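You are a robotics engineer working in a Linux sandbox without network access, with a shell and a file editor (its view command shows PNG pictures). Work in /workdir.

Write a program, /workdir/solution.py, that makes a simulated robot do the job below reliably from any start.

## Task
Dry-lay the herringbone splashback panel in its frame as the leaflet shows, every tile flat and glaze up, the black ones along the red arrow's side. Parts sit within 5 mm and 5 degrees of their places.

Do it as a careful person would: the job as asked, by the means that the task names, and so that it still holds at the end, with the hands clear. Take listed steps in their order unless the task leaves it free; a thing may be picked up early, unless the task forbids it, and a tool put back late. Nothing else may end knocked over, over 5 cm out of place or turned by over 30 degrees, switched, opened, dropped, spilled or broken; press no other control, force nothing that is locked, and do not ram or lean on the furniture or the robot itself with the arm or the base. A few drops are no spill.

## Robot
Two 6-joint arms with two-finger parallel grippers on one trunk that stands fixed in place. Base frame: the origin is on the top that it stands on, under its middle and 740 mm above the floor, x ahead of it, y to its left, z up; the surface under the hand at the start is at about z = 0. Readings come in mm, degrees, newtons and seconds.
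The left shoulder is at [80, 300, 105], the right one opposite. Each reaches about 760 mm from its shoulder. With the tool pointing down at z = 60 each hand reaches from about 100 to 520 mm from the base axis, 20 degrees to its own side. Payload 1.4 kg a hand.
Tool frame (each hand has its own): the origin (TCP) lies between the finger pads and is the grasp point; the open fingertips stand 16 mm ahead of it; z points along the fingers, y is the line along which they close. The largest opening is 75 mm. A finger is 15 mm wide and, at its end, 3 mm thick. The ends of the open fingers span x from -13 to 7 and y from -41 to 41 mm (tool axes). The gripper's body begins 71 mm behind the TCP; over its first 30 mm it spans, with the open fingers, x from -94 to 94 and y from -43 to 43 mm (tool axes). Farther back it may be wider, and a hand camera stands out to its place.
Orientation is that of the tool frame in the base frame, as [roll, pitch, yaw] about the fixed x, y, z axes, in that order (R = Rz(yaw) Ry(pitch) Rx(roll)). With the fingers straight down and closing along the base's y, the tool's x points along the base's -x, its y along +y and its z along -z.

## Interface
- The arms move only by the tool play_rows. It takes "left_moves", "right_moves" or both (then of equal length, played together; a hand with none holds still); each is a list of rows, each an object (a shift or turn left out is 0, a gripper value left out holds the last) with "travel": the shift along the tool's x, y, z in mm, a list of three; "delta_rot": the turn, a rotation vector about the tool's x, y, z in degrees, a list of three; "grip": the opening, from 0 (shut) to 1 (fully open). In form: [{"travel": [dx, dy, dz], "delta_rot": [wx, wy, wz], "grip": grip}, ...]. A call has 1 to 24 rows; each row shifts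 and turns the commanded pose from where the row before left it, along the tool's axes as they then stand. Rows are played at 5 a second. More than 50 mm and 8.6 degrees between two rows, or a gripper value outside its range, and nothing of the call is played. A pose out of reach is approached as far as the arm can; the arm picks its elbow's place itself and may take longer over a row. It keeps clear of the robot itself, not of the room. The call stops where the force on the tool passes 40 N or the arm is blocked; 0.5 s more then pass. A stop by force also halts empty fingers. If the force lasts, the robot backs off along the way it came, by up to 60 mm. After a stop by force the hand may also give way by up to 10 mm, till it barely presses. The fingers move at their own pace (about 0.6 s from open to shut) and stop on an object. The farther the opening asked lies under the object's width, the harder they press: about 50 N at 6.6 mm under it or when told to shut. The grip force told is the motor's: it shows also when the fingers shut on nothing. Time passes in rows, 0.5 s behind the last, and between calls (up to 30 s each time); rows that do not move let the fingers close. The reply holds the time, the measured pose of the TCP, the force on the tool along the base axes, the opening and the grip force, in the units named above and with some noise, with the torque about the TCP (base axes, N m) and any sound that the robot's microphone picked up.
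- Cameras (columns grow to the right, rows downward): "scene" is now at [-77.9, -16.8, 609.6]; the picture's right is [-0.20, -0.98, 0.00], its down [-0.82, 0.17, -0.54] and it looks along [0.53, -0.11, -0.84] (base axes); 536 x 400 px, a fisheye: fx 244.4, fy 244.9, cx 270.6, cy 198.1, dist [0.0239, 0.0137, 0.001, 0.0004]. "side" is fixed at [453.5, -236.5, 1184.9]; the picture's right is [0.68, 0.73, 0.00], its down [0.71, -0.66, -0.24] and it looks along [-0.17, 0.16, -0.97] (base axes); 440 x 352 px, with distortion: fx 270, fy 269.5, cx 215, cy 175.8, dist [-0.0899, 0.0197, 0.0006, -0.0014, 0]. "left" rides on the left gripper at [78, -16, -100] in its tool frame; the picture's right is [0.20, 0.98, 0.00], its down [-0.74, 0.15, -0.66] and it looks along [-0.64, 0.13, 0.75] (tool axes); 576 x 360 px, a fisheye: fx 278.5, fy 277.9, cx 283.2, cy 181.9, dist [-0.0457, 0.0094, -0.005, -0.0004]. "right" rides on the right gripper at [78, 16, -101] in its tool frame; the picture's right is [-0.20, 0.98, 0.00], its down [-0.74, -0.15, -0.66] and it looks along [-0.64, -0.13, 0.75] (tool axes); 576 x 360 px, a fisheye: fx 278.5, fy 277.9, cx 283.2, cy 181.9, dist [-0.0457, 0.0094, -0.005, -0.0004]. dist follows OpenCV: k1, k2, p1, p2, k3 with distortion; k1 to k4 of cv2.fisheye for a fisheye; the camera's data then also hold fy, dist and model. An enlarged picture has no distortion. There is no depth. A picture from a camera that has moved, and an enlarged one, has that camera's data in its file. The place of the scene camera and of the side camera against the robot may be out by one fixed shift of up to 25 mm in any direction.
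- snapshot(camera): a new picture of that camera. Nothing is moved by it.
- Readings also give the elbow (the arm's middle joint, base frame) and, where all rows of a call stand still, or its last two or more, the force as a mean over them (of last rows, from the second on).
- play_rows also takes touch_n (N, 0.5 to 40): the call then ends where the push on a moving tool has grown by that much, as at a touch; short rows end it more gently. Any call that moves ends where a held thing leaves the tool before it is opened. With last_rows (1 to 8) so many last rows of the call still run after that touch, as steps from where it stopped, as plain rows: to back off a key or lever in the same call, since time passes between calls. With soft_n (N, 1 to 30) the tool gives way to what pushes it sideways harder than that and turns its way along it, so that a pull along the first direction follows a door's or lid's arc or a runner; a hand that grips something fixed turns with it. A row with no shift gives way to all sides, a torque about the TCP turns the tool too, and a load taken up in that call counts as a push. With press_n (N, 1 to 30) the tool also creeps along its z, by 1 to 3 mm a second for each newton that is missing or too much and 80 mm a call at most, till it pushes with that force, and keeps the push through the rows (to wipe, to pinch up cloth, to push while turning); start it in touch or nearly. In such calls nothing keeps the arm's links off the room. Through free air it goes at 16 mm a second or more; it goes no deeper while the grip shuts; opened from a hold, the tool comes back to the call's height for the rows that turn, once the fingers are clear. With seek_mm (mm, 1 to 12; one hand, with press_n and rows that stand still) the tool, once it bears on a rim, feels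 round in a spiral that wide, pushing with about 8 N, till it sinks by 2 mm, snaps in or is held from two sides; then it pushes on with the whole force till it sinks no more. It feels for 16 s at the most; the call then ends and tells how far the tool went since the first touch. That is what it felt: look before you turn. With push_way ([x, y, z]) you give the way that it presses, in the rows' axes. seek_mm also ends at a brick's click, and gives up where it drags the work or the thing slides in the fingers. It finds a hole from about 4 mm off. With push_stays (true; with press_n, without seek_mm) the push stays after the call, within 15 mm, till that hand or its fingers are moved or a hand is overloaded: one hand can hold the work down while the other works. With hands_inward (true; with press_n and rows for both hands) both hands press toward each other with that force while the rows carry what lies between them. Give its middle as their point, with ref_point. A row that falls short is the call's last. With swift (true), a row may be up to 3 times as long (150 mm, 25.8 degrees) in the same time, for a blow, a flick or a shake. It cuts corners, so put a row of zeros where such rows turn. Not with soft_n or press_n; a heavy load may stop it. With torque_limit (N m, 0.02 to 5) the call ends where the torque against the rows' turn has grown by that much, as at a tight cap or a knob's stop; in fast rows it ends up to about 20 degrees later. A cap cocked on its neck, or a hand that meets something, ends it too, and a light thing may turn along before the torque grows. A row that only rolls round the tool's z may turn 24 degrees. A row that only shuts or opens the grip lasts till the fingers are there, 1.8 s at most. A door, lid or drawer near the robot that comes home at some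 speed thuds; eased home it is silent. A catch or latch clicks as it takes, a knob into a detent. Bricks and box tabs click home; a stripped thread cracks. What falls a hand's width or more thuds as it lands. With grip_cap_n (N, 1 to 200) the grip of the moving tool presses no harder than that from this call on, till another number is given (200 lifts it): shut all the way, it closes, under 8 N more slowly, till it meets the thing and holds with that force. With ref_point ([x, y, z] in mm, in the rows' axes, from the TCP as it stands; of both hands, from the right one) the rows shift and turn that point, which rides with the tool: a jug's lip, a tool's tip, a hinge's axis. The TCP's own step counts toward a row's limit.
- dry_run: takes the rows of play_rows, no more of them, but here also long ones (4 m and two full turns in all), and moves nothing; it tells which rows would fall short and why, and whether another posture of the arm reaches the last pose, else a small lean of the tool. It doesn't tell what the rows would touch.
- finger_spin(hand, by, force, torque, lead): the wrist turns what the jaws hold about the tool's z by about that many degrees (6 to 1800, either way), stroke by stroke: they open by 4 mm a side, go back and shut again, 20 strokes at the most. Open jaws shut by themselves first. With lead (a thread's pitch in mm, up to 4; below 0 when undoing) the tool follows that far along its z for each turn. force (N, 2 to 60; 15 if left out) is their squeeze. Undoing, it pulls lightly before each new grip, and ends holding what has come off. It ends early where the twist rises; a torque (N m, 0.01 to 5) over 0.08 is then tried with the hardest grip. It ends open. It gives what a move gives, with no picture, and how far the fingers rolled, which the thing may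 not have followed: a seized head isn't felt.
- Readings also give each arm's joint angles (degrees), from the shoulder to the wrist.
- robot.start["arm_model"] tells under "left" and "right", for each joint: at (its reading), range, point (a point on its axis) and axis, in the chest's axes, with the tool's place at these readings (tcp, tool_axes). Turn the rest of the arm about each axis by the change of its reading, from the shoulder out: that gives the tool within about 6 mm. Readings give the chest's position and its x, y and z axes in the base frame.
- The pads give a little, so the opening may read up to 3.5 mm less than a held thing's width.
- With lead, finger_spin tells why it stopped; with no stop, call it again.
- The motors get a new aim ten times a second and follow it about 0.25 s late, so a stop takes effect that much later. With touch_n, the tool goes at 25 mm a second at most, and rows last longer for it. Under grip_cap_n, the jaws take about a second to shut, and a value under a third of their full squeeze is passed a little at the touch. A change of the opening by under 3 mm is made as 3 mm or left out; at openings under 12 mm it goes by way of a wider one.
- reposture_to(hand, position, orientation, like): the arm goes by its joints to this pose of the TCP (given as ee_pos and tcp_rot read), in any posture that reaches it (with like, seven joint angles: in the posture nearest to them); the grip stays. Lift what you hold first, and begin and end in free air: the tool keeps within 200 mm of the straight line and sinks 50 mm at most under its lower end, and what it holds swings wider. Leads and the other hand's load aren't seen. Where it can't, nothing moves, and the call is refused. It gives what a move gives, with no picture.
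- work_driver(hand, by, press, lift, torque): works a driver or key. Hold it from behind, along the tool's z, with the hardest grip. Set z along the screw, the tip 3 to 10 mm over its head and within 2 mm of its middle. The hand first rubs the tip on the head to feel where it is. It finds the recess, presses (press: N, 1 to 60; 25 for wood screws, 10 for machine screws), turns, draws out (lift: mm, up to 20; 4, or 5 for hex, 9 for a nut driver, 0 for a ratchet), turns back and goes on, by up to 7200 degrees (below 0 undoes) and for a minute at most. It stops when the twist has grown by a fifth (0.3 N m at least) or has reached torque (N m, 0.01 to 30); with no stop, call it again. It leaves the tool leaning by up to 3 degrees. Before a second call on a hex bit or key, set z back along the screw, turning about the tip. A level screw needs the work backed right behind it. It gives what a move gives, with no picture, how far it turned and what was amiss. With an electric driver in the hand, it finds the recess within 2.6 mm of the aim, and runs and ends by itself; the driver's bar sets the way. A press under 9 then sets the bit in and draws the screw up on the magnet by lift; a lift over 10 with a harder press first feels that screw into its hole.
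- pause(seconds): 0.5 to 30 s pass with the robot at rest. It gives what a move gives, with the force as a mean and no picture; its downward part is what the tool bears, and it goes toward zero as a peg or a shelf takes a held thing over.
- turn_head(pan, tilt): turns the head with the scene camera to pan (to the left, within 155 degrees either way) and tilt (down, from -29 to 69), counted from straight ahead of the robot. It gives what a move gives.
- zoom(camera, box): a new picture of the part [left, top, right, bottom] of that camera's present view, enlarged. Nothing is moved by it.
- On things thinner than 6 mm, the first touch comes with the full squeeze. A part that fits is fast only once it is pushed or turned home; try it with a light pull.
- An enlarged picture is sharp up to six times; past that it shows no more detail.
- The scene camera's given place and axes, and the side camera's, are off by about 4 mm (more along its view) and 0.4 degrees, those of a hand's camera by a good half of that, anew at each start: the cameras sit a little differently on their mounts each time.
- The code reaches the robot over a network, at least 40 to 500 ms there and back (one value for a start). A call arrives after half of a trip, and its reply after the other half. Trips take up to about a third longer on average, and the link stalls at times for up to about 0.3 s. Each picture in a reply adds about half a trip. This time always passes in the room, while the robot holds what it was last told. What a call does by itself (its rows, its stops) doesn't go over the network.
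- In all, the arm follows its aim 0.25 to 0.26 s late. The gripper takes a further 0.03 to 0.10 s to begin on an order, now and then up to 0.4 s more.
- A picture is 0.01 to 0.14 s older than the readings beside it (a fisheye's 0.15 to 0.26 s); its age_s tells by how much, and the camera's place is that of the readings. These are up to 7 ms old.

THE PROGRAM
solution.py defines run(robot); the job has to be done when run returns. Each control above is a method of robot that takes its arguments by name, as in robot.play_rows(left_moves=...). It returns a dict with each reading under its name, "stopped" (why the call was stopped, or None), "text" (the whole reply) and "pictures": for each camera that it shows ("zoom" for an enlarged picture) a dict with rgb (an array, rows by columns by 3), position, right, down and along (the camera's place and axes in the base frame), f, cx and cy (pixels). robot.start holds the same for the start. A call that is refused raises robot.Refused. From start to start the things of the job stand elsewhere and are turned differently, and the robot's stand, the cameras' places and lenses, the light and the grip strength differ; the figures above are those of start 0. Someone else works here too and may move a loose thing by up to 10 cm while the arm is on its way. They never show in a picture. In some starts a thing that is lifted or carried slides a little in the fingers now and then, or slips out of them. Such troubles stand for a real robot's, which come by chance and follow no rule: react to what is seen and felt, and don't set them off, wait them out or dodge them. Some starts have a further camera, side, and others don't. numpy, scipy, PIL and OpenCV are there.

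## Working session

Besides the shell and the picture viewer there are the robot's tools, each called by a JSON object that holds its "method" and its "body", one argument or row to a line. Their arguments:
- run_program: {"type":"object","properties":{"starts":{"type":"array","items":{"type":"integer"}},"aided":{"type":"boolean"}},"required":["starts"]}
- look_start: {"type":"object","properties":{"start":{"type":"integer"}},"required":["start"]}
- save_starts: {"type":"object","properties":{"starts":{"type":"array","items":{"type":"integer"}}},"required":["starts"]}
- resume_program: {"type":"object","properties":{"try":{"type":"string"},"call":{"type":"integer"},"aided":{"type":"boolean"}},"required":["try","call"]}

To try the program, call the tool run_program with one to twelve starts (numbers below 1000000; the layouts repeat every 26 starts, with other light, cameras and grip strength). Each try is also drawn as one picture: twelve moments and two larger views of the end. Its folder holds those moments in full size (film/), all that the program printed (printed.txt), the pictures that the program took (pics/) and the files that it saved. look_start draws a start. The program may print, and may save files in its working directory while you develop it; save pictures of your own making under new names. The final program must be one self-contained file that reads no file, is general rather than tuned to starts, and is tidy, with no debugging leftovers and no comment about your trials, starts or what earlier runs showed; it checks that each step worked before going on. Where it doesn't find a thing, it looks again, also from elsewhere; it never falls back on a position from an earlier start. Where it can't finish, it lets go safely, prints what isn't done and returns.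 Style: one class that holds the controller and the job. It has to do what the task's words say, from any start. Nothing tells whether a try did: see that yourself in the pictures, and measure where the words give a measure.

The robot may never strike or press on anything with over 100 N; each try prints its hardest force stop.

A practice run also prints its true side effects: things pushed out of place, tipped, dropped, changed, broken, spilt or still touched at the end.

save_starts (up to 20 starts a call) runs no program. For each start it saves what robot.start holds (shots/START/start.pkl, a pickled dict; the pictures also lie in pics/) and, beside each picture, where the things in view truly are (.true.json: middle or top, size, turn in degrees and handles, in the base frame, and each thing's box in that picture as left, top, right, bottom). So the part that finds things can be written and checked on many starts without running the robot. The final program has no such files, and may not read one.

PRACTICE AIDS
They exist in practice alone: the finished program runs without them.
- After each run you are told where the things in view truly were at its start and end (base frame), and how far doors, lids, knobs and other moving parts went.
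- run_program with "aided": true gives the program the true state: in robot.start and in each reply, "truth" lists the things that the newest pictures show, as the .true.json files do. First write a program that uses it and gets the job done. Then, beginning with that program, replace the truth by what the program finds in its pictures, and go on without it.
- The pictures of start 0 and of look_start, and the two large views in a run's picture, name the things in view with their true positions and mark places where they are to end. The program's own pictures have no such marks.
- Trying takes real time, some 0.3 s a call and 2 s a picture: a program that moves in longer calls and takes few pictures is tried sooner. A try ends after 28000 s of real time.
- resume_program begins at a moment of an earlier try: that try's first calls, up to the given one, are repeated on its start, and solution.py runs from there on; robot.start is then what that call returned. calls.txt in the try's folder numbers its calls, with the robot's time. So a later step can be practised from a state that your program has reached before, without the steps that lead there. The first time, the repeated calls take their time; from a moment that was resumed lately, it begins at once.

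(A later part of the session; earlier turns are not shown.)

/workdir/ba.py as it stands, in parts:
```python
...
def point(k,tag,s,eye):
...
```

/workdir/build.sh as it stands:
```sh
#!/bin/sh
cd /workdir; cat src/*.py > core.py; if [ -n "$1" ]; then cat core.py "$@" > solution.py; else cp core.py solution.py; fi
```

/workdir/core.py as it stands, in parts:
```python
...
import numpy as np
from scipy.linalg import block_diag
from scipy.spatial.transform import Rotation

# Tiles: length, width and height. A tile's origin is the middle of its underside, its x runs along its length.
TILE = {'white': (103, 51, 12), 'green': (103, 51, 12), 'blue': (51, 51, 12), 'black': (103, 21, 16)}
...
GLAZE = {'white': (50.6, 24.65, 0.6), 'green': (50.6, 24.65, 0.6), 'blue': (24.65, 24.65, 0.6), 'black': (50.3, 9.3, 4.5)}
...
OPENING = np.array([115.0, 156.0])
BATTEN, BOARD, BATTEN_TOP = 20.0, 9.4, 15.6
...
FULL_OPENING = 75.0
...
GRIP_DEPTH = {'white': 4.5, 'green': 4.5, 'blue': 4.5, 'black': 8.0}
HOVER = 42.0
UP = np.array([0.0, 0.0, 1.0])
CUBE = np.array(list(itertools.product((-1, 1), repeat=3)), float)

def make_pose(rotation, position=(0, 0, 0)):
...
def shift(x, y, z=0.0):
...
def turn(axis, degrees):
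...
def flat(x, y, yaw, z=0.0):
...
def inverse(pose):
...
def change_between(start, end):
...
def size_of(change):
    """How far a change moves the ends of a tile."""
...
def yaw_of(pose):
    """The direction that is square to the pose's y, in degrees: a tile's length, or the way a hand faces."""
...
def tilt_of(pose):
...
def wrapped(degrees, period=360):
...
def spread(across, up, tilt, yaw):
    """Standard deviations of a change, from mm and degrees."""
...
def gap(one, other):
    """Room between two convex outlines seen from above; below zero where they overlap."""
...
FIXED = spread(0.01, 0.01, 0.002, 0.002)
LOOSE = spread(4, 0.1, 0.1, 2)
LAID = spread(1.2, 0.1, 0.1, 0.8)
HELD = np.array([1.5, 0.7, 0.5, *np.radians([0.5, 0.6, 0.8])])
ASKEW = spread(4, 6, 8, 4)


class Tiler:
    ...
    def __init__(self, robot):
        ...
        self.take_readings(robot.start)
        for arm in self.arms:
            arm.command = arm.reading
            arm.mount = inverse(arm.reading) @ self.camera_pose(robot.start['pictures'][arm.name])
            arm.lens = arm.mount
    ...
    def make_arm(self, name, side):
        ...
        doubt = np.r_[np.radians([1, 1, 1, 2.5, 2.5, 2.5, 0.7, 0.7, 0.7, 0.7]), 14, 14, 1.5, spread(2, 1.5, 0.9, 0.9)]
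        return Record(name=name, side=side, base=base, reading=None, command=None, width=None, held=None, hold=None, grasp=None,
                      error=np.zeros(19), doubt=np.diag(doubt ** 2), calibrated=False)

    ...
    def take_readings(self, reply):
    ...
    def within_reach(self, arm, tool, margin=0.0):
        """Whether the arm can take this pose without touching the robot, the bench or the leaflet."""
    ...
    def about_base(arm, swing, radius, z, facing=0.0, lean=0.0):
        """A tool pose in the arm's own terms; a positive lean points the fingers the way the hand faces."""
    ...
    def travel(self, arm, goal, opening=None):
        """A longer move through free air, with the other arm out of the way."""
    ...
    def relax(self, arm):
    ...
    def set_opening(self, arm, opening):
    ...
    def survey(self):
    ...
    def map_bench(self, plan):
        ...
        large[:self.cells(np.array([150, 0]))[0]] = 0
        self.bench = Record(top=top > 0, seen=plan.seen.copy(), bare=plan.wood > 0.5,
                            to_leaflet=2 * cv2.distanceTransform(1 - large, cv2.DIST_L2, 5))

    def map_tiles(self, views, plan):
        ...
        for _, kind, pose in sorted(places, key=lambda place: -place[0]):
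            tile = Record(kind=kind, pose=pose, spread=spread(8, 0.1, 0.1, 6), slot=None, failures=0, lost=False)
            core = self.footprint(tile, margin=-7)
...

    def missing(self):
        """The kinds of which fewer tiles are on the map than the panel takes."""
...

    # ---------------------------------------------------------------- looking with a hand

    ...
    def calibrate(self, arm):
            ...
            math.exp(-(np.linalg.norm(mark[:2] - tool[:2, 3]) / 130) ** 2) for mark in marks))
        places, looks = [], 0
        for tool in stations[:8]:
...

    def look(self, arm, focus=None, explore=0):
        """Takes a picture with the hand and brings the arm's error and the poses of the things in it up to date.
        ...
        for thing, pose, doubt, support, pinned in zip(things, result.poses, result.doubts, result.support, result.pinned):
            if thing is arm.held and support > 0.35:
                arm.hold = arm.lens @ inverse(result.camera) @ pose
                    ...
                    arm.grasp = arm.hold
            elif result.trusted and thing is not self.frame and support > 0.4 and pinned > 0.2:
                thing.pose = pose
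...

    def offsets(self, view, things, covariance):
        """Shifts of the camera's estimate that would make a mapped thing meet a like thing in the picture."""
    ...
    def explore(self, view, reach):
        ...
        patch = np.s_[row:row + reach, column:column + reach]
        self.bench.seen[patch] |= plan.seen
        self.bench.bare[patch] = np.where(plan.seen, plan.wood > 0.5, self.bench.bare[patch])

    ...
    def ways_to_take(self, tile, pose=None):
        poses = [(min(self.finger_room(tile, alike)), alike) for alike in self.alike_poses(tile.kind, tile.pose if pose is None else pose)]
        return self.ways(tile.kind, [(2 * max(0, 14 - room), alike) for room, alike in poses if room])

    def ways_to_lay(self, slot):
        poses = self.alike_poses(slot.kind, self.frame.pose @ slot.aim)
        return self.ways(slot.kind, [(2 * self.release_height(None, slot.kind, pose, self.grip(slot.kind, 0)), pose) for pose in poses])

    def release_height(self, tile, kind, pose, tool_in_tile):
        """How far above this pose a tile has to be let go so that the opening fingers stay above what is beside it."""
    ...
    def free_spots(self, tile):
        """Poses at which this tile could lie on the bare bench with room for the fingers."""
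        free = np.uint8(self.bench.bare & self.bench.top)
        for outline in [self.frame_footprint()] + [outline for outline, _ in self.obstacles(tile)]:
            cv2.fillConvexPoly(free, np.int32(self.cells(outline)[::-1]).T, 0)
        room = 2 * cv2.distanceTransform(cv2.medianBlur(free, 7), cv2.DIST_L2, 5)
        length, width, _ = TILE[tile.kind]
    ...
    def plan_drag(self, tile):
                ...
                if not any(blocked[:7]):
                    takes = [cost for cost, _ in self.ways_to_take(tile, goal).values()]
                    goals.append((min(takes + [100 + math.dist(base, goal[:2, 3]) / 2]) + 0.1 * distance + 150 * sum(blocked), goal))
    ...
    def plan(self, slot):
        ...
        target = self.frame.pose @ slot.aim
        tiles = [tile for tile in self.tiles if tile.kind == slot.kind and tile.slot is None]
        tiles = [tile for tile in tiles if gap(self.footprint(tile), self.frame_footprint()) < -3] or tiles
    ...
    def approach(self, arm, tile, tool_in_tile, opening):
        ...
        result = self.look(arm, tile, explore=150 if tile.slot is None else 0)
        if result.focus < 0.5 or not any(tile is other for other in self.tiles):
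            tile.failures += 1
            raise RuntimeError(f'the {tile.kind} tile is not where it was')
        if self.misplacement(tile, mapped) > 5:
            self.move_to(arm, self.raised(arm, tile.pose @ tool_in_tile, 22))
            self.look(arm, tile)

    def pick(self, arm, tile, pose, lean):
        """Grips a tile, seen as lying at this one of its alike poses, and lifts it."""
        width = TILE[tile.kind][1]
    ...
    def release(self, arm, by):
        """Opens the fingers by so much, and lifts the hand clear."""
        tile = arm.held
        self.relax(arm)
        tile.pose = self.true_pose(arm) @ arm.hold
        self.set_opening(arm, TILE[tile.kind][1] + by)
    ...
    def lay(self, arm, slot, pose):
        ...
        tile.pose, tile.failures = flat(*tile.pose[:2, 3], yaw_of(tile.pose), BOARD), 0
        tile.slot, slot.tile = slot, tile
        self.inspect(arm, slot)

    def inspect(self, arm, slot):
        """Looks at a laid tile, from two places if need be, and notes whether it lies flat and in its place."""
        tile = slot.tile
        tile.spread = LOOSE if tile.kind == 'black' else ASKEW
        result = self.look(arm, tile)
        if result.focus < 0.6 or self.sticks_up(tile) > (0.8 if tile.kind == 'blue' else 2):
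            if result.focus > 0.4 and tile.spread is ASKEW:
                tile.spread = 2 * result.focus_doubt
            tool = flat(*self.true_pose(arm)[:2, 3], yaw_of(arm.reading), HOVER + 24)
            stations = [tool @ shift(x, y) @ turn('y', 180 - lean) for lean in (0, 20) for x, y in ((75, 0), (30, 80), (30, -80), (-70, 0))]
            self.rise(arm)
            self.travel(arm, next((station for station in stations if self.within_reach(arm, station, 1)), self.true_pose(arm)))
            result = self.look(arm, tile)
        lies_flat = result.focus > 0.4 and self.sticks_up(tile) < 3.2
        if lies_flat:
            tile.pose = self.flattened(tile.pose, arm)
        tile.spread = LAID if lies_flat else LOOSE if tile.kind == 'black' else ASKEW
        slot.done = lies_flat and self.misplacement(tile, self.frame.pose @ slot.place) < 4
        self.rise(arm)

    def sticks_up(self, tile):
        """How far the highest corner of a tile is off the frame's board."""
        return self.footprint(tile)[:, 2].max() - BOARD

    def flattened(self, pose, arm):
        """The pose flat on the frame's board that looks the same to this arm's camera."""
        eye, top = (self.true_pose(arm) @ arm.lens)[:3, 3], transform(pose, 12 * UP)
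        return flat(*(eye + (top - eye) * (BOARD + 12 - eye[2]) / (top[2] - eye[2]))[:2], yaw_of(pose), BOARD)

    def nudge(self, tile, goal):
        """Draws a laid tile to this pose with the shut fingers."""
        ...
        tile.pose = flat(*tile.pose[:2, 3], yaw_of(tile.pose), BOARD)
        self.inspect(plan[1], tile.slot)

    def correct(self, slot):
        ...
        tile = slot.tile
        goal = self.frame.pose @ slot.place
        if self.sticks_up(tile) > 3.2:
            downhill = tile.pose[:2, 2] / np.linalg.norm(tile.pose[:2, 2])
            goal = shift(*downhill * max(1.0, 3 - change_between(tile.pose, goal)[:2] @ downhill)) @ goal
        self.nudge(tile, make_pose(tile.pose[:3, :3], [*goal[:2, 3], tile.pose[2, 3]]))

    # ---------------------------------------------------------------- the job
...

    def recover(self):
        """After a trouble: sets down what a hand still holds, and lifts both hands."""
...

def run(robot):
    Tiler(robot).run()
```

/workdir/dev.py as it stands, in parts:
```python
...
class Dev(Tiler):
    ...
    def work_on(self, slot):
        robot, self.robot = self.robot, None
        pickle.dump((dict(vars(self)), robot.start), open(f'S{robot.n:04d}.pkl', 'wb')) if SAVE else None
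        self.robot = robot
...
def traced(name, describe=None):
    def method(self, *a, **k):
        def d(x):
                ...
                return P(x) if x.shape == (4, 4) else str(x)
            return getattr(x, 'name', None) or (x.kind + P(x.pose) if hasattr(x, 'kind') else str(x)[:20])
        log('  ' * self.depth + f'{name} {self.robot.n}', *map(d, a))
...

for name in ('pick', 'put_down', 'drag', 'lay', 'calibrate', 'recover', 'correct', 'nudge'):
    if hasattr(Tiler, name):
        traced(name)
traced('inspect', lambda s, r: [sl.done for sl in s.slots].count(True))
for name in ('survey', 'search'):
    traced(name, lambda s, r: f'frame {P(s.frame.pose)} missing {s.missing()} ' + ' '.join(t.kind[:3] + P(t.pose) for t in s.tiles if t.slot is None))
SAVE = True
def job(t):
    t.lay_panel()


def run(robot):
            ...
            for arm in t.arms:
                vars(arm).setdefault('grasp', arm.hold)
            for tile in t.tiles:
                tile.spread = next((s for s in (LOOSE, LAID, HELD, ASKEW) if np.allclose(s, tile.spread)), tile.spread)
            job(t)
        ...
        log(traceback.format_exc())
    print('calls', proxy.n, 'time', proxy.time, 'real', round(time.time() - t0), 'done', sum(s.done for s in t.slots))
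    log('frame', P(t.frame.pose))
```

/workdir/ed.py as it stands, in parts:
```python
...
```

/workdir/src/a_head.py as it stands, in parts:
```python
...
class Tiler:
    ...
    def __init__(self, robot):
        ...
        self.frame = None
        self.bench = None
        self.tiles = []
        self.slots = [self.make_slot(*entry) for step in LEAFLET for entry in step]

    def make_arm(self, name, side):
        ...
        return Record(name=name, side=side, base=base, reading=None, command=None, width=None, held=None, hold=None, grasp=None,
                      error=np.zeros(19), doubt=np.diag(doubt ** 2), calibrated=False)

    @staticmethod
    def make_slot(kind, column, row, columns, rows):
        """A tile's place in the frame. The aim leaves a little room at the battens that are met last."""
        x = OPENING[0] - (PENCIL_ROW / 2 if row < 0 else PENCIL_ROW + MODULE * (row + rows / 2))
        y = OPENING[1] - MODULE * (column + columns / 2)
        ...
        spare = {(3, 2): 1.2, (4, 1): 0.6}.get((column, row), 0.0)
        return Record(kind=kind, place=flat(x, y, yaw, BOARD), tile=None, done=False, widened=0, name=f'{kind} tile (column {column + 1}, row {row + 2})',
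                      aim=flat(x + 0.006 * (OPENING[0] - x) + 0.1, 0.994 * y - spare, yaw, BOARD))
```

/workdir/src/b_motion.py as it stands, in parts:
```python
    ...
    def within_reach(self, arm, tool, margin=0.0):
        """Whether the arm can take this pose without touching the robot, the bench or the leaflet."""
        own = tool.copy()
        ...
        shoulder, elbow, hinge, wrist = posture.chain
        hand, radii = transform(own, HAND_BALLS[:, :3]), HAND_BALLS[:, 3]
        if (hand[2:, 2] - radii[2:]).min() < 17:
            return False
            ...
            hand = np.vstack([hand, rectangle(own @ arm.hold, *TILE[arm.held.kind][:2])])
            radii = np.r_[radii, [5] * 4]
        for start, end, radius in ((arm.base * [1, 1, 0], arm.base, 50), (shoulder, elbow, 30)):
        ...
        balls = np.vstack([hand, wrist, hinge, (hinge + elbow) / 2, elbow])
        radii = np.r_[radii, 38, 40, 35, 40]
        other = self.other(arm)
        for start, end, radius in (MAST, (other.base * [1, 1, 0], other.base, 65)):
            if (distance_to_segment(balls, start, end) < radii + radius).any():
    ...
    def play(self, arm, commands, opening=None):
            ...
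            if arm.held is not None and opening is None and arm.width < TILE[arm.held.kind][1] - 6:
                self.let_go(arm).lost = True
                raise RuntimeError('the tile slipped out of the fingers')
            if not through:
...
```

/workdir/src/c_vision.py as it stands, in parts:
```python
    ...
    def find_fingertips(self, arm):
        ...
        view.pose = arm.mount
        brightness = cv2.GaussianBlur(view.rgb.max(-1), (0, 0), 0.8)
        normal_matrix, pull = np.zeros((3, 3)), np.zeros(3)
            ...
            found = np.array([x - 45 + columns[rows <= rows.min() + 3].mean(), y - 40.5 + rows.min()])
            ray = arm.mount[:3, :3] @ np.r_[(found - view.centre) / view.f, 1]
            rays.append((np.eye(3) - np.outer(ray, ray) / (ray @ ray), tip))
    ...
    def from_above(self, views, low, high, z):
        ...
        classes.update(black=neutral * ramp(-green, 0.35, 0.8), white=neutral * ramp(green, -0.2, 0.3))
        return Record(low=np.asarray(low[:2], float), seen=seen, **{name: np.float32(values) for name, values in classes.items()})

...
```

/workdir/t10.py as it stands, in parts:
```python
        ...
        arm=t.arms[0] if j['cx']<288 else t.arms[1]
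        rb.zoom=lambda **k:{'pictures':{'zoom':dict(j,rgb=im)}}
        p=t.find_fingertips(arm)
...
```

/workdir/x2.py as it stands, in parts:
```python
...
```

```bash
cd /workdir && cp -r src src_ctx3 && cat > e1.py <<'E'
from ed import *
# ---- head
sub('a',"""        self.bench = None
""","""        self.bench = None
        self.park_swings = itertools.cycle((68, 105, 35))
""")
sub('a',"doubt=np.diag(doubt ** 2), calibrated=False)","doubt=np.diag(doubt ** 2), backdrop=0.0, calibrated=False)")
sub('a',"tile=None, done=False, widened=0, name","tile=None, steps=0, widened=0, name")
# ---- motion
sub('b',"hand, radii = transform(own, HAND_BALLS[:, :3]), HAND_BALLS[:, 3]\n","hand, radii = transform(own, HAND_BALLS[:, :3]), HAND_BALLS[:, 3] + margin\n")
sub('b',"radii = np.r_[radii, [5] * 4]","radii = np.r_[radii, [5 + margin] * 4]")
sub('b',"radii = np.r_[radii, 38, 40, 35, 40]","radii = np.r_[radii, np.add([38, 40, 35, 40], margin)]")
sub('b',"(other.base * [1, 1, 0], other.base, 65)","(other.base * [1, 1, 0], other.base + UPPER_ARM * UP, 65)")
sub('b',"Whether the arm can take this pose without touching the robot, the bench or the leaflet.","Whether the arm can take this pose, with so many degrees and mm to spare, clear of the robot, the bench and the leaflet.")
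sub('b',"""                self.let_go(arm).lost = True
""","""                self.let_go(arm).lost = True
""")
sub('b',"""    @staticmethod
    def let_go(arm):
        tile, arm.held = arm.held, None
        return tile""","""    def let_go(self, arm):
        tile, arm.held = arm.held, None
        tile.pose = self.true_pose(arm) @ arm.hold
        return tile""")
# ---- vision
cut('c',"        brightness = cv2.GaussianBlur(view.rgb.max(-1)","            ray = arm.mount[:3, :3] @","""        # The fingers stay dark from picture to picture, while dark things behind them do not.
        arm.backdrop = np.maximum(arm.backdrop, cv2.GaussianBlur(view.rgb.max(-1), (0, 0), 0.8))
        normal_matrix, pull = np.zeros((3, 3)), np.zeros(3)
        rays = []
        for side in (1, -1):
            tip = (TIP_CORNER + [0, arm.width / 2, 0]) * [1, side, 1]
            x, y = self.pixels(view, tip).astype(int)
            window = arm.backdrop[y - 45:y + 70, x - 55:x + 56]
            finger = behind = np.percentile(window[-20:], 12)
            for least in (1.45, 1):
                labels = cv2.connectedComponents(np.uint8(window < least * (finger + behind) / 2))[1]
                rows, columns = np.nonzero(labels == np.bincount(labels[-8:].ravel(), minlength=2)[1:].argmax() + 1)
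                if not len(rows) or rows.min() < 8:
                    return None
                column = columns[rows <= rows.min() + 3].mean()
                behind = np.median(window[rows.min() - 8:rows.min() - 3, int(column)])
            found = np.array([x - 55 + column, y - 45.5 + rows.min()])
""")
sub('c',"""        return Record(low=np""","""        smooth = cv2.GaussianBlur(np.dstack([green, 2 * warm, 2 * cool]).astype(np.float32), (0, 0), 0.7)
        step = cv2.morphologyEx(smooth, cv2.MORPH_GRADIENT, np.ones((3, 3), np.uint8)).max(-1)
        classes['edge'] = ramp(step, 0.08, 0.25) * cv2.erode(np.uint8(seen), np.ones((5, 5), np.uint8))
        return Record(low=np""")
E
python3 e1.py && ./build.sh dev.py && sed -i 's/^        rb.zoom=/        arm.backdrop=arm.backdrop if np.ndim(arm.backdrop) else 0.\n        rb.zoom=/' t10.py && python3 t10.py 020_start1 020_start2 020_start3 020_start4
```

```text
020_start1 /015_zoom.json left 280.6 [ 5.45  3.43 -1.85]
020_start1 /019_zoom.json left 280.6 [3.28 2.75 0.96]
020_start1 /022_zoom.json left 280.6 [3.17 2.71 1.11]
020_start1 /024_zoom.json left 280.6 [3.08 2.68 1.24]
020_start1 /027_zoom.json left 280.6 [3.22 2.69 1.3 ]
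020_start2 /016_zoom.json left 287.2 [ 0.67 -2.58 -1.65]
020_start2 /018_zoom.json left 287.2 [ 0.54 -2.62 -1.45]
020_start2 /021_zoom.json left 287.2 [ 0.54 -2.62 -1.45]
020_start2 /035_zoom.json right 300.1 None
020_start2 /037_zoom.json right 300.1 [-4.01 -4.68  3.01]
020_start2 /039_zoom.json right 300.1 [-4.01 -4.68  3.01]
020_start2 /042_zoom.json right 300.1 [-3.97 -4.69  2.95]
020_start2 /044_zoom.json right 300.1 [-3.97 -4.69  2.95]
020_start3 /015_zoom.json right 295.8 [-0.67 -1.07  0.64]
020_start3 /017_zoom.json right 295.8 [-0.5  -1.06  0.38]
020_start3 /020_zoom.json right 295.8 [-0.5  -1.06  0.38]
020_start3 /037_zoom.json left 280.8 [-1.3   1.37  0.7 ]
020_start3 /039_zoom.json left 280.8 [-1.28  1.37  0.67]
020_start4 /015_zoom.json right 298.8 None
020_start4 /018_zoom.json right 298.8 [-1.52 -0.16  2.66]
020_start4 /020_zoom.json right 298.8 [-1.52 -0.14  2.65]
020_start4 /022_zoom.json right 298.8 [-1.54 -0.13  2.69]
020_start4 /036_zoom.json left 282.7 None
020_start4 /038_zoom.json left 282.7 None
020_start4 /040_zoom.json left 282.7 [ 5.29 -2.16  0.67]
020_start4 /043_zoom.json left 282.7 [ 5.25 -2.17  0.72]
020_start4 /045_zoom.json left 282.7 [ 5.25 -2.17  0.72]
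020_start4 /047_zoom.json left 282.7 [ 5.25 -2.17  0.72]
020_start4 /050_zoom.json left 282.7 [ 5.25 -2.17  0.72]
020_start4 /052_zoom.json left 282.7 [ 5.25 -2.17  0.72]
```

```bash
cd /workdir && cat > e2.py <<'E'
from ed import *
sub('a',"from scipy.linalg import block_diag\n","from scipy.linalg import block_diag\nfrom scipy.optimize import linprog\n")
sub('a',"held=None, hold=None, grasp=None,\n                      error","held=None, hold=None, grasp=None,\n                      lost=None, error")
sub('a',"HOVER = 42.0\n","HOVER = 42.0\nSTEPS_PER_PLACE = 16\n")
sub('b',"                self.let_go(arm).lost = True\n","                self.lose(arm, self.let_go(arm))\n")
sub('b',"""        tile.pose = self.true_pose(arm) @ arm.hold
        return tile""","""        tile.pose = self.true_pose(arm) @ arm.hold
        return tile""")
# ---- map
sub('d','''        for arm in self.arms:
            self.park(arm)
        views''','''        swing = next(self.park_swings)
        for arm in self.arms:
            self.park(arm, swing)
        views''')
sub('d',"top=top > 0, seen=plan.seen.copy(), bare=plan.wood > 0.5,\n                            to_leaflet","top=top > 0, bare=plan.wood > 0.5, to_leaflet")
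sub('d',"slot=None, failures=0, lost=False)","slot=None, failures=0)")
cut('d',"    def missing(self):","    # ---------------------------------------------------------------- looking with a hand",'''    def loose_tiles(self, kind):
        return [tile for tile in self.tiles if tile.kind == kind and tile.slot is None]

    def forget(self, tile):
        self.tiles = [other for other in self.tiles if other is not tile]
        if tile.slot is not None:
            tile.slot.tile, tile.slot = None, None

    def lose(self, arm, tile):
        """Takes a tile off the map; this arm is to look for it."""
        self.forget(tile)
        arm.lost = tile

    def without_things(self, cells, but=None):
        """These cells of the map, less those that the frame, the tiles and the robot take up."""
        cells = np.uint8(cells)
        for outline in [self.frame_footprint()] + [outline for outline, _ in self.obstacles(but)]:
            cv2.fillConvexPoly(cells, np.int32(self.cells(outline)[::-1]).T, 0)
        return cells

    def resting(self, tile, pose):
        """The pose in which a tile comes to rest at this place, on whatever lies there."""
        level = flat(*pose[:2, 3], yaw_of(pose))
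        length, width, _ = TILE[tile.kind]
        spots = np.array(list(itertools.product(np.linspace(-1, 1, 21) * (length / 2 - 2), np.linspace(-1, 1, 11) * (width / 2 - 2), [1])))
        points, heights = transform(level, spots)[:, :2], np.zeros(len(spots))
        for outline, top in self.obstacles(tile) + [(self.frame_footprint(), BOARD)]:
            if gap(outline, self.footprint(tile, level)) < 0:
                heights = np.maximum(heights, [top * (cv2.pointPolygonTest(np.float32(outline[:, :2]), point, False) > 0) for point in points])
        along, across, z = linprog([0, 0, 1], -spots, -heights, bounds=(None, None)).x
        return level @ shift(0, 0, z) @ turn('y', -math.degrees(math.atan(along))) @ turn('x', math.degrees(math.atan(across)))

    def search(self, kind):
        """Goes over the parts of the bench that the map does not explain with the hands' cameras, until such a tile is found."""
        stations = [(arm, self.about_base(arm, swing, radius, 100, 0, lean)) for arm in self.arms
                    for swing in range(-135, 136, 15) for radius, lean in ((210, 0), (300, 0), (400, 0), (500, 20))]
        stations = [(arm, tool) for arm, tool in stations if self.within_reach(arm, tool, 3)]
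        while stations and not self.loose_tiles(kind):
            unclear = self.without_things(self.bench.top & ~self.bench.bare & (self.bench.to_leaflet > 10))
            unclear = cv2.GaussianBlur(np.float32(cv2.erode(unclear, np.ones((7, 7)))), (0, 0), 35)
            best = max(range(len(stations)), key=lambda i: unclear[self.cells(stations[i][1][:3, 3])])
            arm, tool = stations.pop(best)
            if unclear[self.cells(tool[:3, 3])] < 0.012:
                return
            self.attempt('search', lambda: self.look_from(arm, tool))

''')
cut('d',"        places, looks = [], 0","    def look(self",'''        earlier, looks = None, 0
        for number, tool in enumerate(stations[:9]):
            self.travel(arm, tool, FULL_OPENING)
            if arm.lens is arm.mount:
                place = self.find_fingertips(arm)
                if place is not None and earlier is not None and np.linalg.norm(place - earlier) < 0.8:
                    arm.lens = make_pose(arm.mount[:3, :3], place)
                earlier = place
            if arm.lens is not arm.mount or number > 5:
                looks += self.look(arm).trusted
            if looks >= 2:
                break
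        arm.calibrated = True

    def look_from(self, arm, tool):
        self.take_turn(arm)
        self.travel(arm, tool, FULL_OPENING)
        return self.look(arm, explore=230)

    def viewpoints(self, arm, point, height):
        """Poses at this height from which the hand's camera sees a point of the bench past the fingers."""
        spot = flat(*point[:2], yaw_of(arm.reading), height)
        tools = [spot @ turn('z', yaw) @ shift(x, y) @ turn('y', 180 - lean) for lean in (0, 20, 35) for yaw in (0, 45, -45)
                 for x, y in ((60, 0), (30, 80), (30, -80), (-70, 0))]
        return [tool for tool in tools if self.within_reach(arm, tool, 1)]

''')
cut('d',"            if thing is arm.held and support > 0.35:","            elif result.trusted",'''            if thing is arm.held:
                self.update_hold(arm, arm.lens @ inverse(result.camera) @ pose, support)
''')
sub('d',"    def offsets(self",'''    def update_hold(self, arm, hold, support):
        """Takes over how the tile is seen to sit in the fingers; a larger change only where no other edges are near it."""
        outline = self.footprint(arm.held)
        if support > 0.35 and size_of(change_between(arm.grasp, hold)) < 3:
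            arm.hold = hold
        elif support > 0.5 and all(top < outline[:, 2].min() - 5 or gap(outline, other) > 6 for other, top in self.obstacles(arm.held)):
            arm.hold = arm.grasp = hold
        arm.held.pose = self.true_pose(arm) @ arm.hold

    def offsets(self''')
sub('d',"        self.bench.seen[patch] |= plan.seen\n","")
open('src/d_map.py','a').write('''
    def fallen_in(self, view, tile):
        """The pose near its last known one at which this picture shows a lost tile, lying on whatever it fell on; or None."""
        eye, height, fits = view.pose[:3, 3], TILE[tile.kind][2], []
        for z in (14, 30):
            plan = self.from_above([view], tile.pose[:2, 3] - 160, tile.pose[:2, 3] + 160, z)
            size = np.multiply(GLAZE[tile.kind][:2], 2)
            inside = plan.black if tile.kind == 'black' else plan.thing * (1 - plan.edge)
            for _, x, y, yaw in self.match(plan, size, range(0, 180, 6), inside, plan.edge, (-99, -5), (-2, 2), 12)[:14]:
                pose = flat(x, y, yaw)
                if self.share(plan, getattr(plan, tile.kind), pose, *(size - 8)) < 0.3:
                    continue
                for _ in range(3):
                    top = self.resting(tile, pose)[2, 3] + height
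                    pose = flat(*(eye + ([x, y, z] - eye) * (top - eye[2]) / (z - eye[2]))[:2], yaw)
                guess = Record(kind=tile.kind, pose=self.resting(tile, pose), spread=spread(6, 3, 4, 5))
                result = self.fit(view, view.pose, np.diag(FIXED ** 2), [guess], (10, 7, 4, 2.5, 1.5))
                guess.pose = result.poses[0]
                known = any(other.kind == tile.kind and self.misplacement(guess, other.pose) < 7 for other in self.tiles)
                if not known and result.shown[0] > 0.55 and result.pinned[0] > 0.45 and result.support[0] > 0.65:
                    fits.append((result.support[0] * result.shown[0], guess.pose))
        return max(fits, key=lambda entry: entry[0])[1] if fits else None
''')
# ---- plan
cut('e',"        free = np.uint8(self.bench.bare","        room = 2 *","        free = self.without_things(self.bench.bare & self.bench.top, tile)\n")
cut('e',"        return self.ways(slot.kind, [(2 * self.release","    def release_height",'''        ways = self.ways(slot.kind, [(2 * self.release_height(None, slot.kind, pose, self.grip(slot.kind, 0)), pose) for pose in poses])
        # At a strong lean the camera only grazes the panel.
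        return {key: (cost + 10 * max(0, key[1] - 20), pose) for key, (cost, pose) in ways.items()}

''')
sub('e',"[(2 * max(0, 14 - room), alike)","[(4 * max(0, 14 - room), alike)")
cut('e',"        tiles = [tile for tile in self.tiles if tile.kind == slot.kind","        takes = [",'''        tiles = self.loose_tiles(slot.kind)
        tiles = [tile for tile in tiles if tile.pose[2, 3] > 3] or tiles
''')
# ---- job
cut('f',"        if result.focus < 0.5 or not any","        if self.misplacement(tile, mapped) > 5",'''        if not any(tile is other for other in self.tiles) or result.focus < 0.5 and self.misplacement(tile, mapped) < 5:
            tile.failures += 1
            self.lose(arm, tile)
        if arm.lost is not None or self.misplacement(tile, mapped) > 20:
            raise RuntimeError(f'the {tile.kind} tile is not where it was')
''')
sub('f',"""        tile.pose = self.true_pose(arm) @ arm.hold
        self.set_opening(arm, TILE[tile.kind][1] + by)
        self.let_go(arm)
""","""        self.set_opening(arm, TILE[self.let_go(arm).kind][1] + by)
""")
sub('f',"""        tile = arm.held
        self.relax(arm)
        self.set""","""        self.relax(arm)
        self.set""")
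sub('f',"""        self.look(arm, tile)
        self.rise(arm)

    def drag""","""        if self.look(arm, tile).focus < 0.4:
            self.lose(arm, tile)
        self.rise(arm)

    def drag""")
cut('f',"        tile.slot, slot.tile = slot, tile\n","    def nudge",'''        tile.slot, slot.tile = slot, tile
        self.inspect(arm, tile)

    def inspect(self, arm, tile):
        """Looks at a tile that was let go, from two places if need be, and notes how it lies."""
        tile.spread = LOOSE if tile.kind == 'black' else ASKEW
        result = self.look(arm, tile)
        if result.focus < 0.6 or self.sticks_up(tile) > (0.8 if tile.kind == 'blue' else 2):
            if result.focus > 0.4 and tile.spread is ASKEW:
                tile.spread = 2 * result.focus_doubt
            self.rise(arm)
            here = self.true_pose(arm)
            stations = [tool for tool in self.viewpoints(arm, tile.pose[:3, 3], HOVER + 24) if math.dist(tool[:2, 3], here[:2, 3]) > 40]
            self.travel(arm, (stations + [here])[0])
            if max(result.focus, self.look(arm, tile).focus) < 0.4:
                self.lose(arm, tile)
        if self.sticks_up(tile) < 3.2:
            eye, top = (self.true_pose(arm) @ arm.lens)[:3, 3], transform(tile.pose, 12 * UP)
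            middle = eye + (top - eye) * (self.floor_under(tile) + 12 - eye[2]) / (top[2] - eye[2])
            tile.pose, tile.spread = flat(*middle[:2], yaw_of(tile.pose), middle[2] - 12), LOOSE if tile.slot is None else LAID
        else:
            tile.spread = PERCHED
        self.rise(arm)

    def floor_under(self, tile):
        return BOARD * (np.abs(transform(inverse(self.frame.pose), tile.pose[:3, 3])[:2]) < OPENING).all()

    def sticks_up(self, tile):
        """How far the highest corner of a tile is off the bench or the frame's board."""
        return self.footprint(tile)[:, 2].max() - self.floor_under(tile)

''')
sub('f',"        self.inspect(plan[1], tile.slot)\n","        self.inspect(plan[1], tile)\n")
sub('f','''        goal = self.frame.pose @ slot.place
        if self.sticks_up(tile) > 3.2:''','''        goal = self.frame.pose @ slot.place
        tile.failures += 1
        if (self.misplacement(tile, goal) > 16 or tile.spread is PERCHED and tile.failures > 2) and self.ways_to_take(tile):
            slot.tile, tile.slot, tile.failures, tile.spread = None, None, 0, tile.spread if tile.spread is PERCHED else LOOSE
            return
        if tilt_of(tile.pose) > 1:''')
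sub('a',"ASKEW = spread(4, 6, 8, 4)\n","ASKEW = spread(4, 6, 8, 4)\nPERCHED = spread(3, 1.5, 1.5, 2)\n")
cut('f',"    def recover(self):","def run(robot)",'''    def find_lost(self, arm):
        """Looks for a tile round the place where it was lost."""
        tile, arm.lost = arm.lost, None
        known = len(self.loose_tiles(tile.kind))
        for station in self.viewpoints(arm, tile.pose[:3, 3], 110)[:5]:
            result = self.look_from(arm, station)
            if len(self.loose_tiles(tile.kind)) > known:
                return
            if (pose := self.fallen_in(result.view, tile)) is not None:
                tile.pose = pose
                self.tiles.append(tile)
                self.inspect(arm, tile)
                return

    def recover(self):
        """Lifts both hands, sets down what they still hold, and looks for what they have lost."""
        for arm in self.arms:
            self.rise(arm)
            if arm.held is not None:
                tile = arm.held
                tile.failures += 1
                spots = [pose for spot in self.free_spots(tile) for pose in self.alike_poses(tile.kind, spot)
                         if math.dist(spot[:2, 3], arm.base[:2]) < 620]
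                spots.sort(key=lambda spot: size_of(change_between(tile.pose, spot)))
                self.put_down(arm, next((spot for spot in spots if self.strain(arm, spot @ inverse(arm.hold), 0) < 20),
                                        self.resting(tile, self.true_pose(arm) @ arm.hold)))
            if arm.lost is not None:
                self.find_lost(arm)

    def is_done(self, slot):
        """Whether the place's tile lies flat and well within the tolerance."""
        if slot.tile is None or slot.tile.spread is not LAID:
            return False
        off = inverse(self.frame.pose @ slot.place) @ slot.tile.pose
        return np.linalg.norm(off[:2, 3]) < 3.5 and abs(wrapped(yaw_of(off), 90)) < 3.5

    def work_on(self, slot):
        """Does the next thing that this place needs."""
        self.recover()
        if slot.tile is None and not self.loose_tiles(slot.kind):
            self.survey()
            self.search(slot.kind)
        for tile in self.loose_tiles(slot.kind):
            if slot.tile is None and not tile.failures > 2 and self.misplacement(tile, self.frame.pose @ slot.place) < 8:
                tile.slot, slot.tile, tile.spread = slot, tile, LAID if tile.spread is LOOSE else tile.spread
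                return
        if slot.tile is not None:
            self.correct(slot)
        elif not self.make_room(slot):
            self.fetch(slot)

    def fetch(self, slot):
        """Lays a tile in this place, or brings one a step nearer to that."""
        plan = self.plan(slot)
        if plan is None:
            for tile in self.loose_tiles(slot.kind):
                self.forget(tile)
            raise RuntimeError(f'no {slot.kind} tile is within reach')
        if plan.action == 'drag':
            self.drag(plan.arm, plan.tile, plan.press, plan.goal)
            plan.tile.failures = 0
            self.set_opening(plan.arm, 60)
            self.look(plan.arm, plan.tile, explore=150)
            return
        self.pick(plan.arm, plan.tile, plan.start, plan.lean)
        if plan.action == 'relay':
            self.put_down(plan.arm, plan.goal)
        else:
            self.lay(plan.arm, slot, plan.goal)

    @staticmethod
    def attempt(label, step):
        try:
            step()
        except RuntimeError as trouble:
            print(f'{label}: {trouble}')
            return False
        return True

    def lay_panel(self):
        """Works through the places in the leaflet's order; tells whether each got its tile."""
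        for slot in self.slots:
            while not self.is_done(slot) and slot.steps < STEPS_PER_PLACE:
                slot.steps += 1
                self.attempt(slot.name, lambda: self.work_on(slot))
            if slot.tile is None:
                return False
        return True

    def stand_back(self):
        self.recover()
        for arm in self.arms:
            self.park(arm)

    def check_panel(self):
        """Looks at the whole panel with the scene camera, and has a hand look again at each tile that does not show clearly."""
        self.stand_back()
        view = self.scene_view(self.frame.pose[:3, 3], 85)
        result = self.fit(view, self.frame.pose, np.diag(spread(2, 1, 0.2, 0.3) ** 2), [self.frame] + [slot.tile for slot in self.slots], (4, 2.5, 2))
        print('PANEL', np.round(result.support, 2), np.round(result.shown, 2))

    def run(self):
        self.take_readings(self.robot.turn_head(pan=0, tilt=69))
        self.scene_pose = self.camera_pose(self.robot.snapshot(camera='scene')['pictures']['scene'])
        self.finish()

    def finish(self):
        if self.lay_panel():
            self.attempt('last look', self.check_panel)
            self.lay_panel()
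        for _ in range(4):
            if self.attempt('standing back', self.stand_back):
                break
        undone = [slot.name for slot in self.slots if not self.is_done(slot)]
        print('Not done: ' + ', '.join(undone) if undone else 'The panel is laid.')


''')
# ---- dev
sub('dev.py',"traced('inspect', lambda s, r: [sl.done for sl in s.slots].count(True))","traced('inspect', lambda s, r: sum(map(s.is_done, s.slots)))\ntraced('find_lost')\ntraced('fallen_in', lambda s, r: None if r is None else P(r))")
sub('dev.py',"missing {s.missing()} ","{len(s.tiles)} ")
sub('dev.py',"sum(s.done for s in t.slots)","sum(map(t.is_done, t.slots))")
sub('dev.py',"    t.lay_panel()\n","    t.finish()\n")
sub('dev.py',"'calibrate', 'recover', ","'calibrate', ")
sub('dev.py',"(LOOSE, LAID, HELD, ASKEW) if np.allclose(s, tile.spread))","(LOOSE, LAID, HELD, ASKEW, PERCHED) if s.shape == tile.spread.shape and np.allclose(s, tile.spread))")
sub('dev.py',"                vars(arm).setdefault('grasp', arm.hold)\n","                vars(arm).setdefault('lost', None)\n                if arm.lost is not None: arm.lost.spread = LOOSE\n            t.park_swings = itertools.cycle((105, 35, 68))\n            for slot in t.slots:\n                slot.steps = 0\n")
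sub('dev.py',"pickle.dump((dict(vars(self)), robot.start)","pickle.dump((dict(vars(self), park_swings=None), robot.start)")
sub('dev.py',"else str(x)[:20])","else str(x)[:12])")
E
python3 e2.py && echo "RESUME='020_start1/S0448.pkl'" > x2.py && ./build.sh dev.py x2.py && python3 -m pyflakes solution.py 2>/dev/null | head; python3 -c "import core"; grep -n "\.done\|missing()\|\.lost\b" core.py
```

```text
888:        arm.lost = tile
1222:        if arm.lost is not None or self.misplacement(tile, mapped) > 20:
1468:        tile, arm.lost = arm.lost, None
1492:            if arm.lost is not None:
```

```bash
cd /workdir && python3 - <<'E'
from ed import *
sub('dev.py',"                vars(arm).setdefault('lost', None)\n","                vars(arm).setdefault('lost', None)\n                vars(arm).setdefault('backdrop', 0.0)\n")
E
./build.sh dev.py x2.py
```

```text
(no output)
```

{"method": "resume_program", "body": {
  "try": "020_start1",
  "call": 448,
  "aided": true
}}

```text
start 1: the program ran to its end; ended at 1648 s after 789 calls; force stops 0; side effects: none; picture: runs/021_start1/film.png
truly, at the start (base frame, mm): black pencil tile middle [453.0, 307.0, 8.0], turned -89.0 degrees; black pencil tile middle [75.0, -143.0, 8.0], turned -162.0 degrees; black pencil tile middle [407.0, 651.0, 8.0], turned 20.0 degrees; square blue tile middle [557.0, 21.0, 6.0], turned -106.0 degrees; white tile middle [520.0, -130.0, 6.0], turned -39.0 degrees; white tile middle [338.0, 83.0, 6.0], turned -6.0 degrees; square blue tile middle [73.0, 124.0, 6.0], turned -165.0 degrees; green tile middle [351.0, 798.0, 6.0], turned 143.0 degrees; green tile middle [344.0, 532.0, 6.0], turned -99.0 degrees; green tile middle [34.0, 668.0, 6.0], turned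 -39.0 degrees; green tile middle [222.0, 622.0, 6.0], turned 16.0 degrees; white tile middle [373.0, -201.0, 6.0], turned 94.0 degrees; white tile middle [301.0, -57.0, 6.0], turned 160.0 degrees; white tile middle [156.0, -20.0, 6.0], turned -125.0 degrees; square blue tile middle [521.0, 595.0, 6.0], turned -25.0 degrees; square blue tile middle [447.0, 426.0, 6.0], turned -174.0 degrees
truly, at the end (base frame, mm): black pencil tile middle [375.0, 196.0, 17.0], turned 90.0 degrees; black pencil tile middle [375.0, 405.0, 17.0], turned 90.0 degrees; black pencil tile middle [375.0, 301.0, 17.0], turned 90.0 degrees; square blue tile middle [235.0, 171.0, 15.0], turned 91.0 degrees; white tile middle [312.0, 379.0, 15.0], turned 0.0 degrees; white tile middle [261.0, 223.0, 15.0], turned 0.0 degrees; square blue tile middle [338.0, 431.0, 15.0], turned -180.0 degrees; green tile middle [181.0, 197.0, 15.0], turned 90.0 degrees; green tile middle [338.0, 250.0, 15.0], turned -90.0 degrees; green tile middle [183.0, 405.0, 15.0], turned -90.0 degrees; green tile middle [234.0, 353.0, 15.0], turned 90.0 degrees; white tile middle [312.0, 171.0, 15.0], turned 0.0 degrees; white tile middle [261.0, 431.0, 15.0], turned -180.0 degrees; white tile middle [208.0, 275.0, 15.0], turned 0.0 degrees; square blue tile middle [338.0, 327.0, 15.0], turned 0.0 degrees; square blue tile middle [183.0, 326.0, 15.0], turned -90.0 degrees
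green tile (column 2, row 4): the tile slipped out of the fingers
white tile (column 5, row 3): the tile slipped out of the fingers
white tile (column 5, row 3): the tile slipped out of the fingers
blue tile (column 6, row 4): the blue tile is not where it was
PANEL [0.7 0.6 0.6 0.5 0.9 1.  1.  0.6 0.7 0.7 0.3 0.7 1.  1.  1.  0.7 0.4 0.7] [0.5 0.9 1.  1.  1.  0.7 1.  1.  1.  1.  1.  0.5 1.  1.  1.  1.  1.  1. ]
The panel is laid.
calls 1237 time 1647.6 real 824 done 17
```

```bash
cd /workdir && grep -v "^ *settle\|^ *look\|^ *opening" runs/021_start1/log.txt | cut -c1-150 | head -120
```

```text
=== 448 t=0 black tile (column 5, row 1)
correct 448 black tile (column 5, row 1)
  nudge 448 black(365.7,199.8,9.4|-90.0) (365.9,194.5,9.4|-90.0)
    drag 448 left black(365.7,199.8,9.4|-90.0) (-0.0,-0.0,32.0|90.0) (365.9,194.5,9.4|-90.0)
    inspect 460 left black(364.1,192.8,9.4|-89.7)
    -> 9
=== 461 t=577 green tile (column 2, row 4)
pick 461 left green(213.1,617.8,0.0|16.3) (213.1,617.8,0.0|16.3) 0
lay 476 left green tile (column 2, row 4) (225.8,350.1,9.4|90.0)
   !! 477 stopped in row 8 (left hand): the held thing left the tool; the commanded pose is now the measured one []
TROUBLE 477 the tile slipped out of the fingers
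=== 477 t=599 green tile (column 2, row 4)
find_lost 477 left
  fallen_in 479 namespace(rg green(256.9,453.2,42.9|57.5 t0.5)
  -> (256.1,491.9,12.1|36.5 t13.5)
  inspect 479 left green(256.1,491.9,12.1|36.5 t13.5)
  -> 9
pick 482 left green(256.2,492.1,12.1|36.7 t13.8) (256.2,492.1,12.1|36.7 t13.8) 0
lay 493 left green tile (column 2, row 4) (225.8,350.1,9.4|90.0)
  inspect 510 left green(226.6,347.9,9.4|90.1)
  -> 10
=== 511 t=636 green tile (column 1, row 5)
pick 511 left green(26.8,666.5,0.0|141.0) (26.8,666.5,0.0|141.0) 0
lay 522 left green tile (column 1, row 5) (174.1,401.7,9.4|90.0)
  inspect 533 left green(175.5,402.6,9.4|90.0)
  -> 11
=== 534 t=666 white tile (column 4, row 4)
pick 534 left white(149.2,-22.5,0.0|55.3) (149.2,-22.5,0.0|-124.7) 0
lay 547 left white tile (column 4, row 4) (200.1,271.4,9.4|0.0)
  inspect 556 left white(201.2,271.4,9.4|0.1)
  -> 11
=== 557 t=699 white tile (column 5, row 3)
pick 557 right white(364.3,-206.1,0.0|93.8) (364.3,-206.1,0.0|93.8) 0
  calibrate 558 right
put_down 580 right (300.0,8.0,0.0|-0.0)
   !! 581 stopped in row 7 (right hand): the held thing left the tool; the commanded pose is now the measured one []
TROUBLE 581 the tile slipped out of the fingers
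=== 581 t=738 white tile (column 5, row 3)
find_lost 581 right
pick 583 right white(365.8,-144.0,0.0|67.5) (365.8,-144.0,0.0|67.5) 0
put_down 594 right (324.0,8.0,0.0|-0.0)
=== 605 t=767 white tile (column 5, row 3)
pick 605 left white(329.1,81.7,0.0|-6.0) (329.1,81.7,0.0|-6.0) 0
lay 619 left white tile (column 5, row 3) (251.8,220.3,9.4|0.0)
   !! 620 stopped in row 5 (left hand): the held thing left the tool; the commanded pose is now the measured one []
TROUBLE 620 the tile slipped out of the fingers
=== 620 t=792 white tile (column 5, row 3)
find_lost 620 left
  fallen_in 622 namespace(rg white(268.4,192.5,41.2|-1.1 t0.5)
  -> (308.5,138.6,20.9|173.9 t5.0)
  inspect 622 left white(308.5,138.6,20.9|173.9 t5.0)
  -> 10
pick 625 left white(308.4,138.4,20.8|173.8 t5.1) (308.4,138.4,20.8|-6.2 t5.1) 0
lay 636 left white tile (column 5, row 3) (251.8,220.3,9.4|0.0)
  inspect 646 left white(252.8,220.5,9.4|0.3)
  -> 13
=== 647 t=821 white tile (column 6, row 2)
survey 647
-> frame (261.9,298.4,-0.0|0.0) 17 blu(547.3,20.0,-0.0|73.8) blu(438.1,426.0,0.0|97.3) gre(341.7,796.0,0.0|142.3) whi(327.2,9.1,0.0|-0.3)
search 655 white
-> frame (261.9,298.4,-0.0|0.0) 17 blu(547.3,20.0,-0.0|73.8) blu(438.1,426.0,0.0|97.3) gre(341.7,796.0,0.0|142.3) whi(327.2,9.1,0.0|-0.3)
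pick 655 left white(327.2,9.1,0.0|-0.3) (327.2,9.1,0.0|-0.3) 0
lay 669 left white tile (column 6, row 2) (303.5,169.3,9.4|0.0)
  inspect 679 left white(303.7,170.0,9.4|0.1)
  -> 13
=== 680 t=867 blue tile (column 3, row 5)
nudge 680 green(174.4,401.6,9.4|90.0) (174.4,404.1,9.4|90.0)
  drag 680 left green(174.4,401.6,9.4|90.0) (-0.0,0.0,28.0|-0.0) (174.4,404.1,9.4|90.0)
  inspect 695 left green(172.6,403.9,9.4|90.0)
  -> 13
=== 696 t=887 blue tile (column 3, row 5)
nudge 696 white(199.8,273.3,9.4|1.4) (199.8,270.8,9.4|1.4)
  drag 696 left white(199.8,273.3,9.4|1.4) (0.0,0.0,28.0|-90.0) (199.8,270.8,9.4|1.4)
  inspect 713 left white(198.5,269.1,9.4|1.3)
  -> 14
=== 714 t=910 blue tile (column 3, row 5)
pick 714 left blue(438.1,426.0,0.0|97.3) (438.1,426.0,0.0|7.3) 20
lay 728 left blue tile (column 3, row 5) (174.2,324.2,9.4|90.0)
  inspect 743 left blue(175.2,324.4,9.4|89.9)
  -> 15
=== 744 t=946 blue tile (column 6, row 4)
pick 744 right blue(543.9,21.0,-0.0|73.5) (543.9,21.0,-0.0|73.5) 38
TROUBLE 748 the blue tile is not where it was
=== 748 t=959 blue tile (column 6, row 4)
find_lost 750 right
  fallen_in 752 namespace(rg blue(543.9,21.0,-0.0|73.5)
  -> None
  fallen_in 754 namespace(rg blue(543.9,21.0,-0.0|73.5)
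  -> None
drag 754 right blue(544.4,27.1,-13.5|73.5 t2.4) (-4.9,0.0,28.8|-0.0) (484.4,27.1,-13.5|73.5 t2.4)
=== 774 t=993 blue tile (column 6, row 4)
survey 776
-> frame (261.9,298.4,-0.0|0.0) 17 gre(341.7,796.0,0.0|142.3) blu(512.1,18.6,-0.0|73.3)
search 785 blue
-> frame (261.9,298.4,-0.0|0.0) 17 gre(341.7,796.0,0.0|142.3) blu(512.1,18.6,-0.0|73.3)
pick 785 left blue(512.1,18.6,-0.0|73.3) (512.1,18.6,-0.0|-16.7) 30
put_down 801 left (372.0,56.0,0.0|-30.0)
=== 811 t=1044 blue tile (column 6, row 4)
pick 811 left blue(373.5,55.4,0.0|-30.0) (373.5,55.4,0.0|60.0) 0
lay 823 left blue tile (column 6, row 4) (226.0,169.2,9.4|-90.0)
  inspect 833 left blue(226.5,170.3,9.4|-89.9)
  -> 16
=== 834 t=1075 green tile (column 5, row 5)
drag 834 left green(341.7,796.0,0.0|142.3) (0.0,1.9,29.4|-90.0) (272.8,738.2,0.0|142.3)
=== 849 t=1102 green tile (column 5, row 5)
survey 851
-> frame (261.9,298.4,-0.0|0.0) 16 
search 858 green
-> frame (261.9,298.4,-0.0|0.0) 17 gre(338.1,791.7,0.0|142.1)
drag 860 left green(338.1,791.7,0.0|142.1) (0.0,1.9,29.4|-90.0) (293.1,713.7,0.0|142.1)
=== 875 t=1138 green tile (column 5, row 5)
survey 877
-> frame (261.9,298.4,-0.0|0.0) 16 
search 885 green
-> frame (261.9,298.4,-0.0|0.0) 17 gre(335.1,786.6,0.0|142.1)
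drag 892 left green(335.1,786.6,0.0|142.1) (0.0,1.9,29.4|-90.0) (290.1,708.6,0.0|142.1)
=== 906 t=1186 green tile (column 5, row 5)
survey 908
-> frame (261.9,298.4,-0.0|0.0) 16 
search 916 green
```

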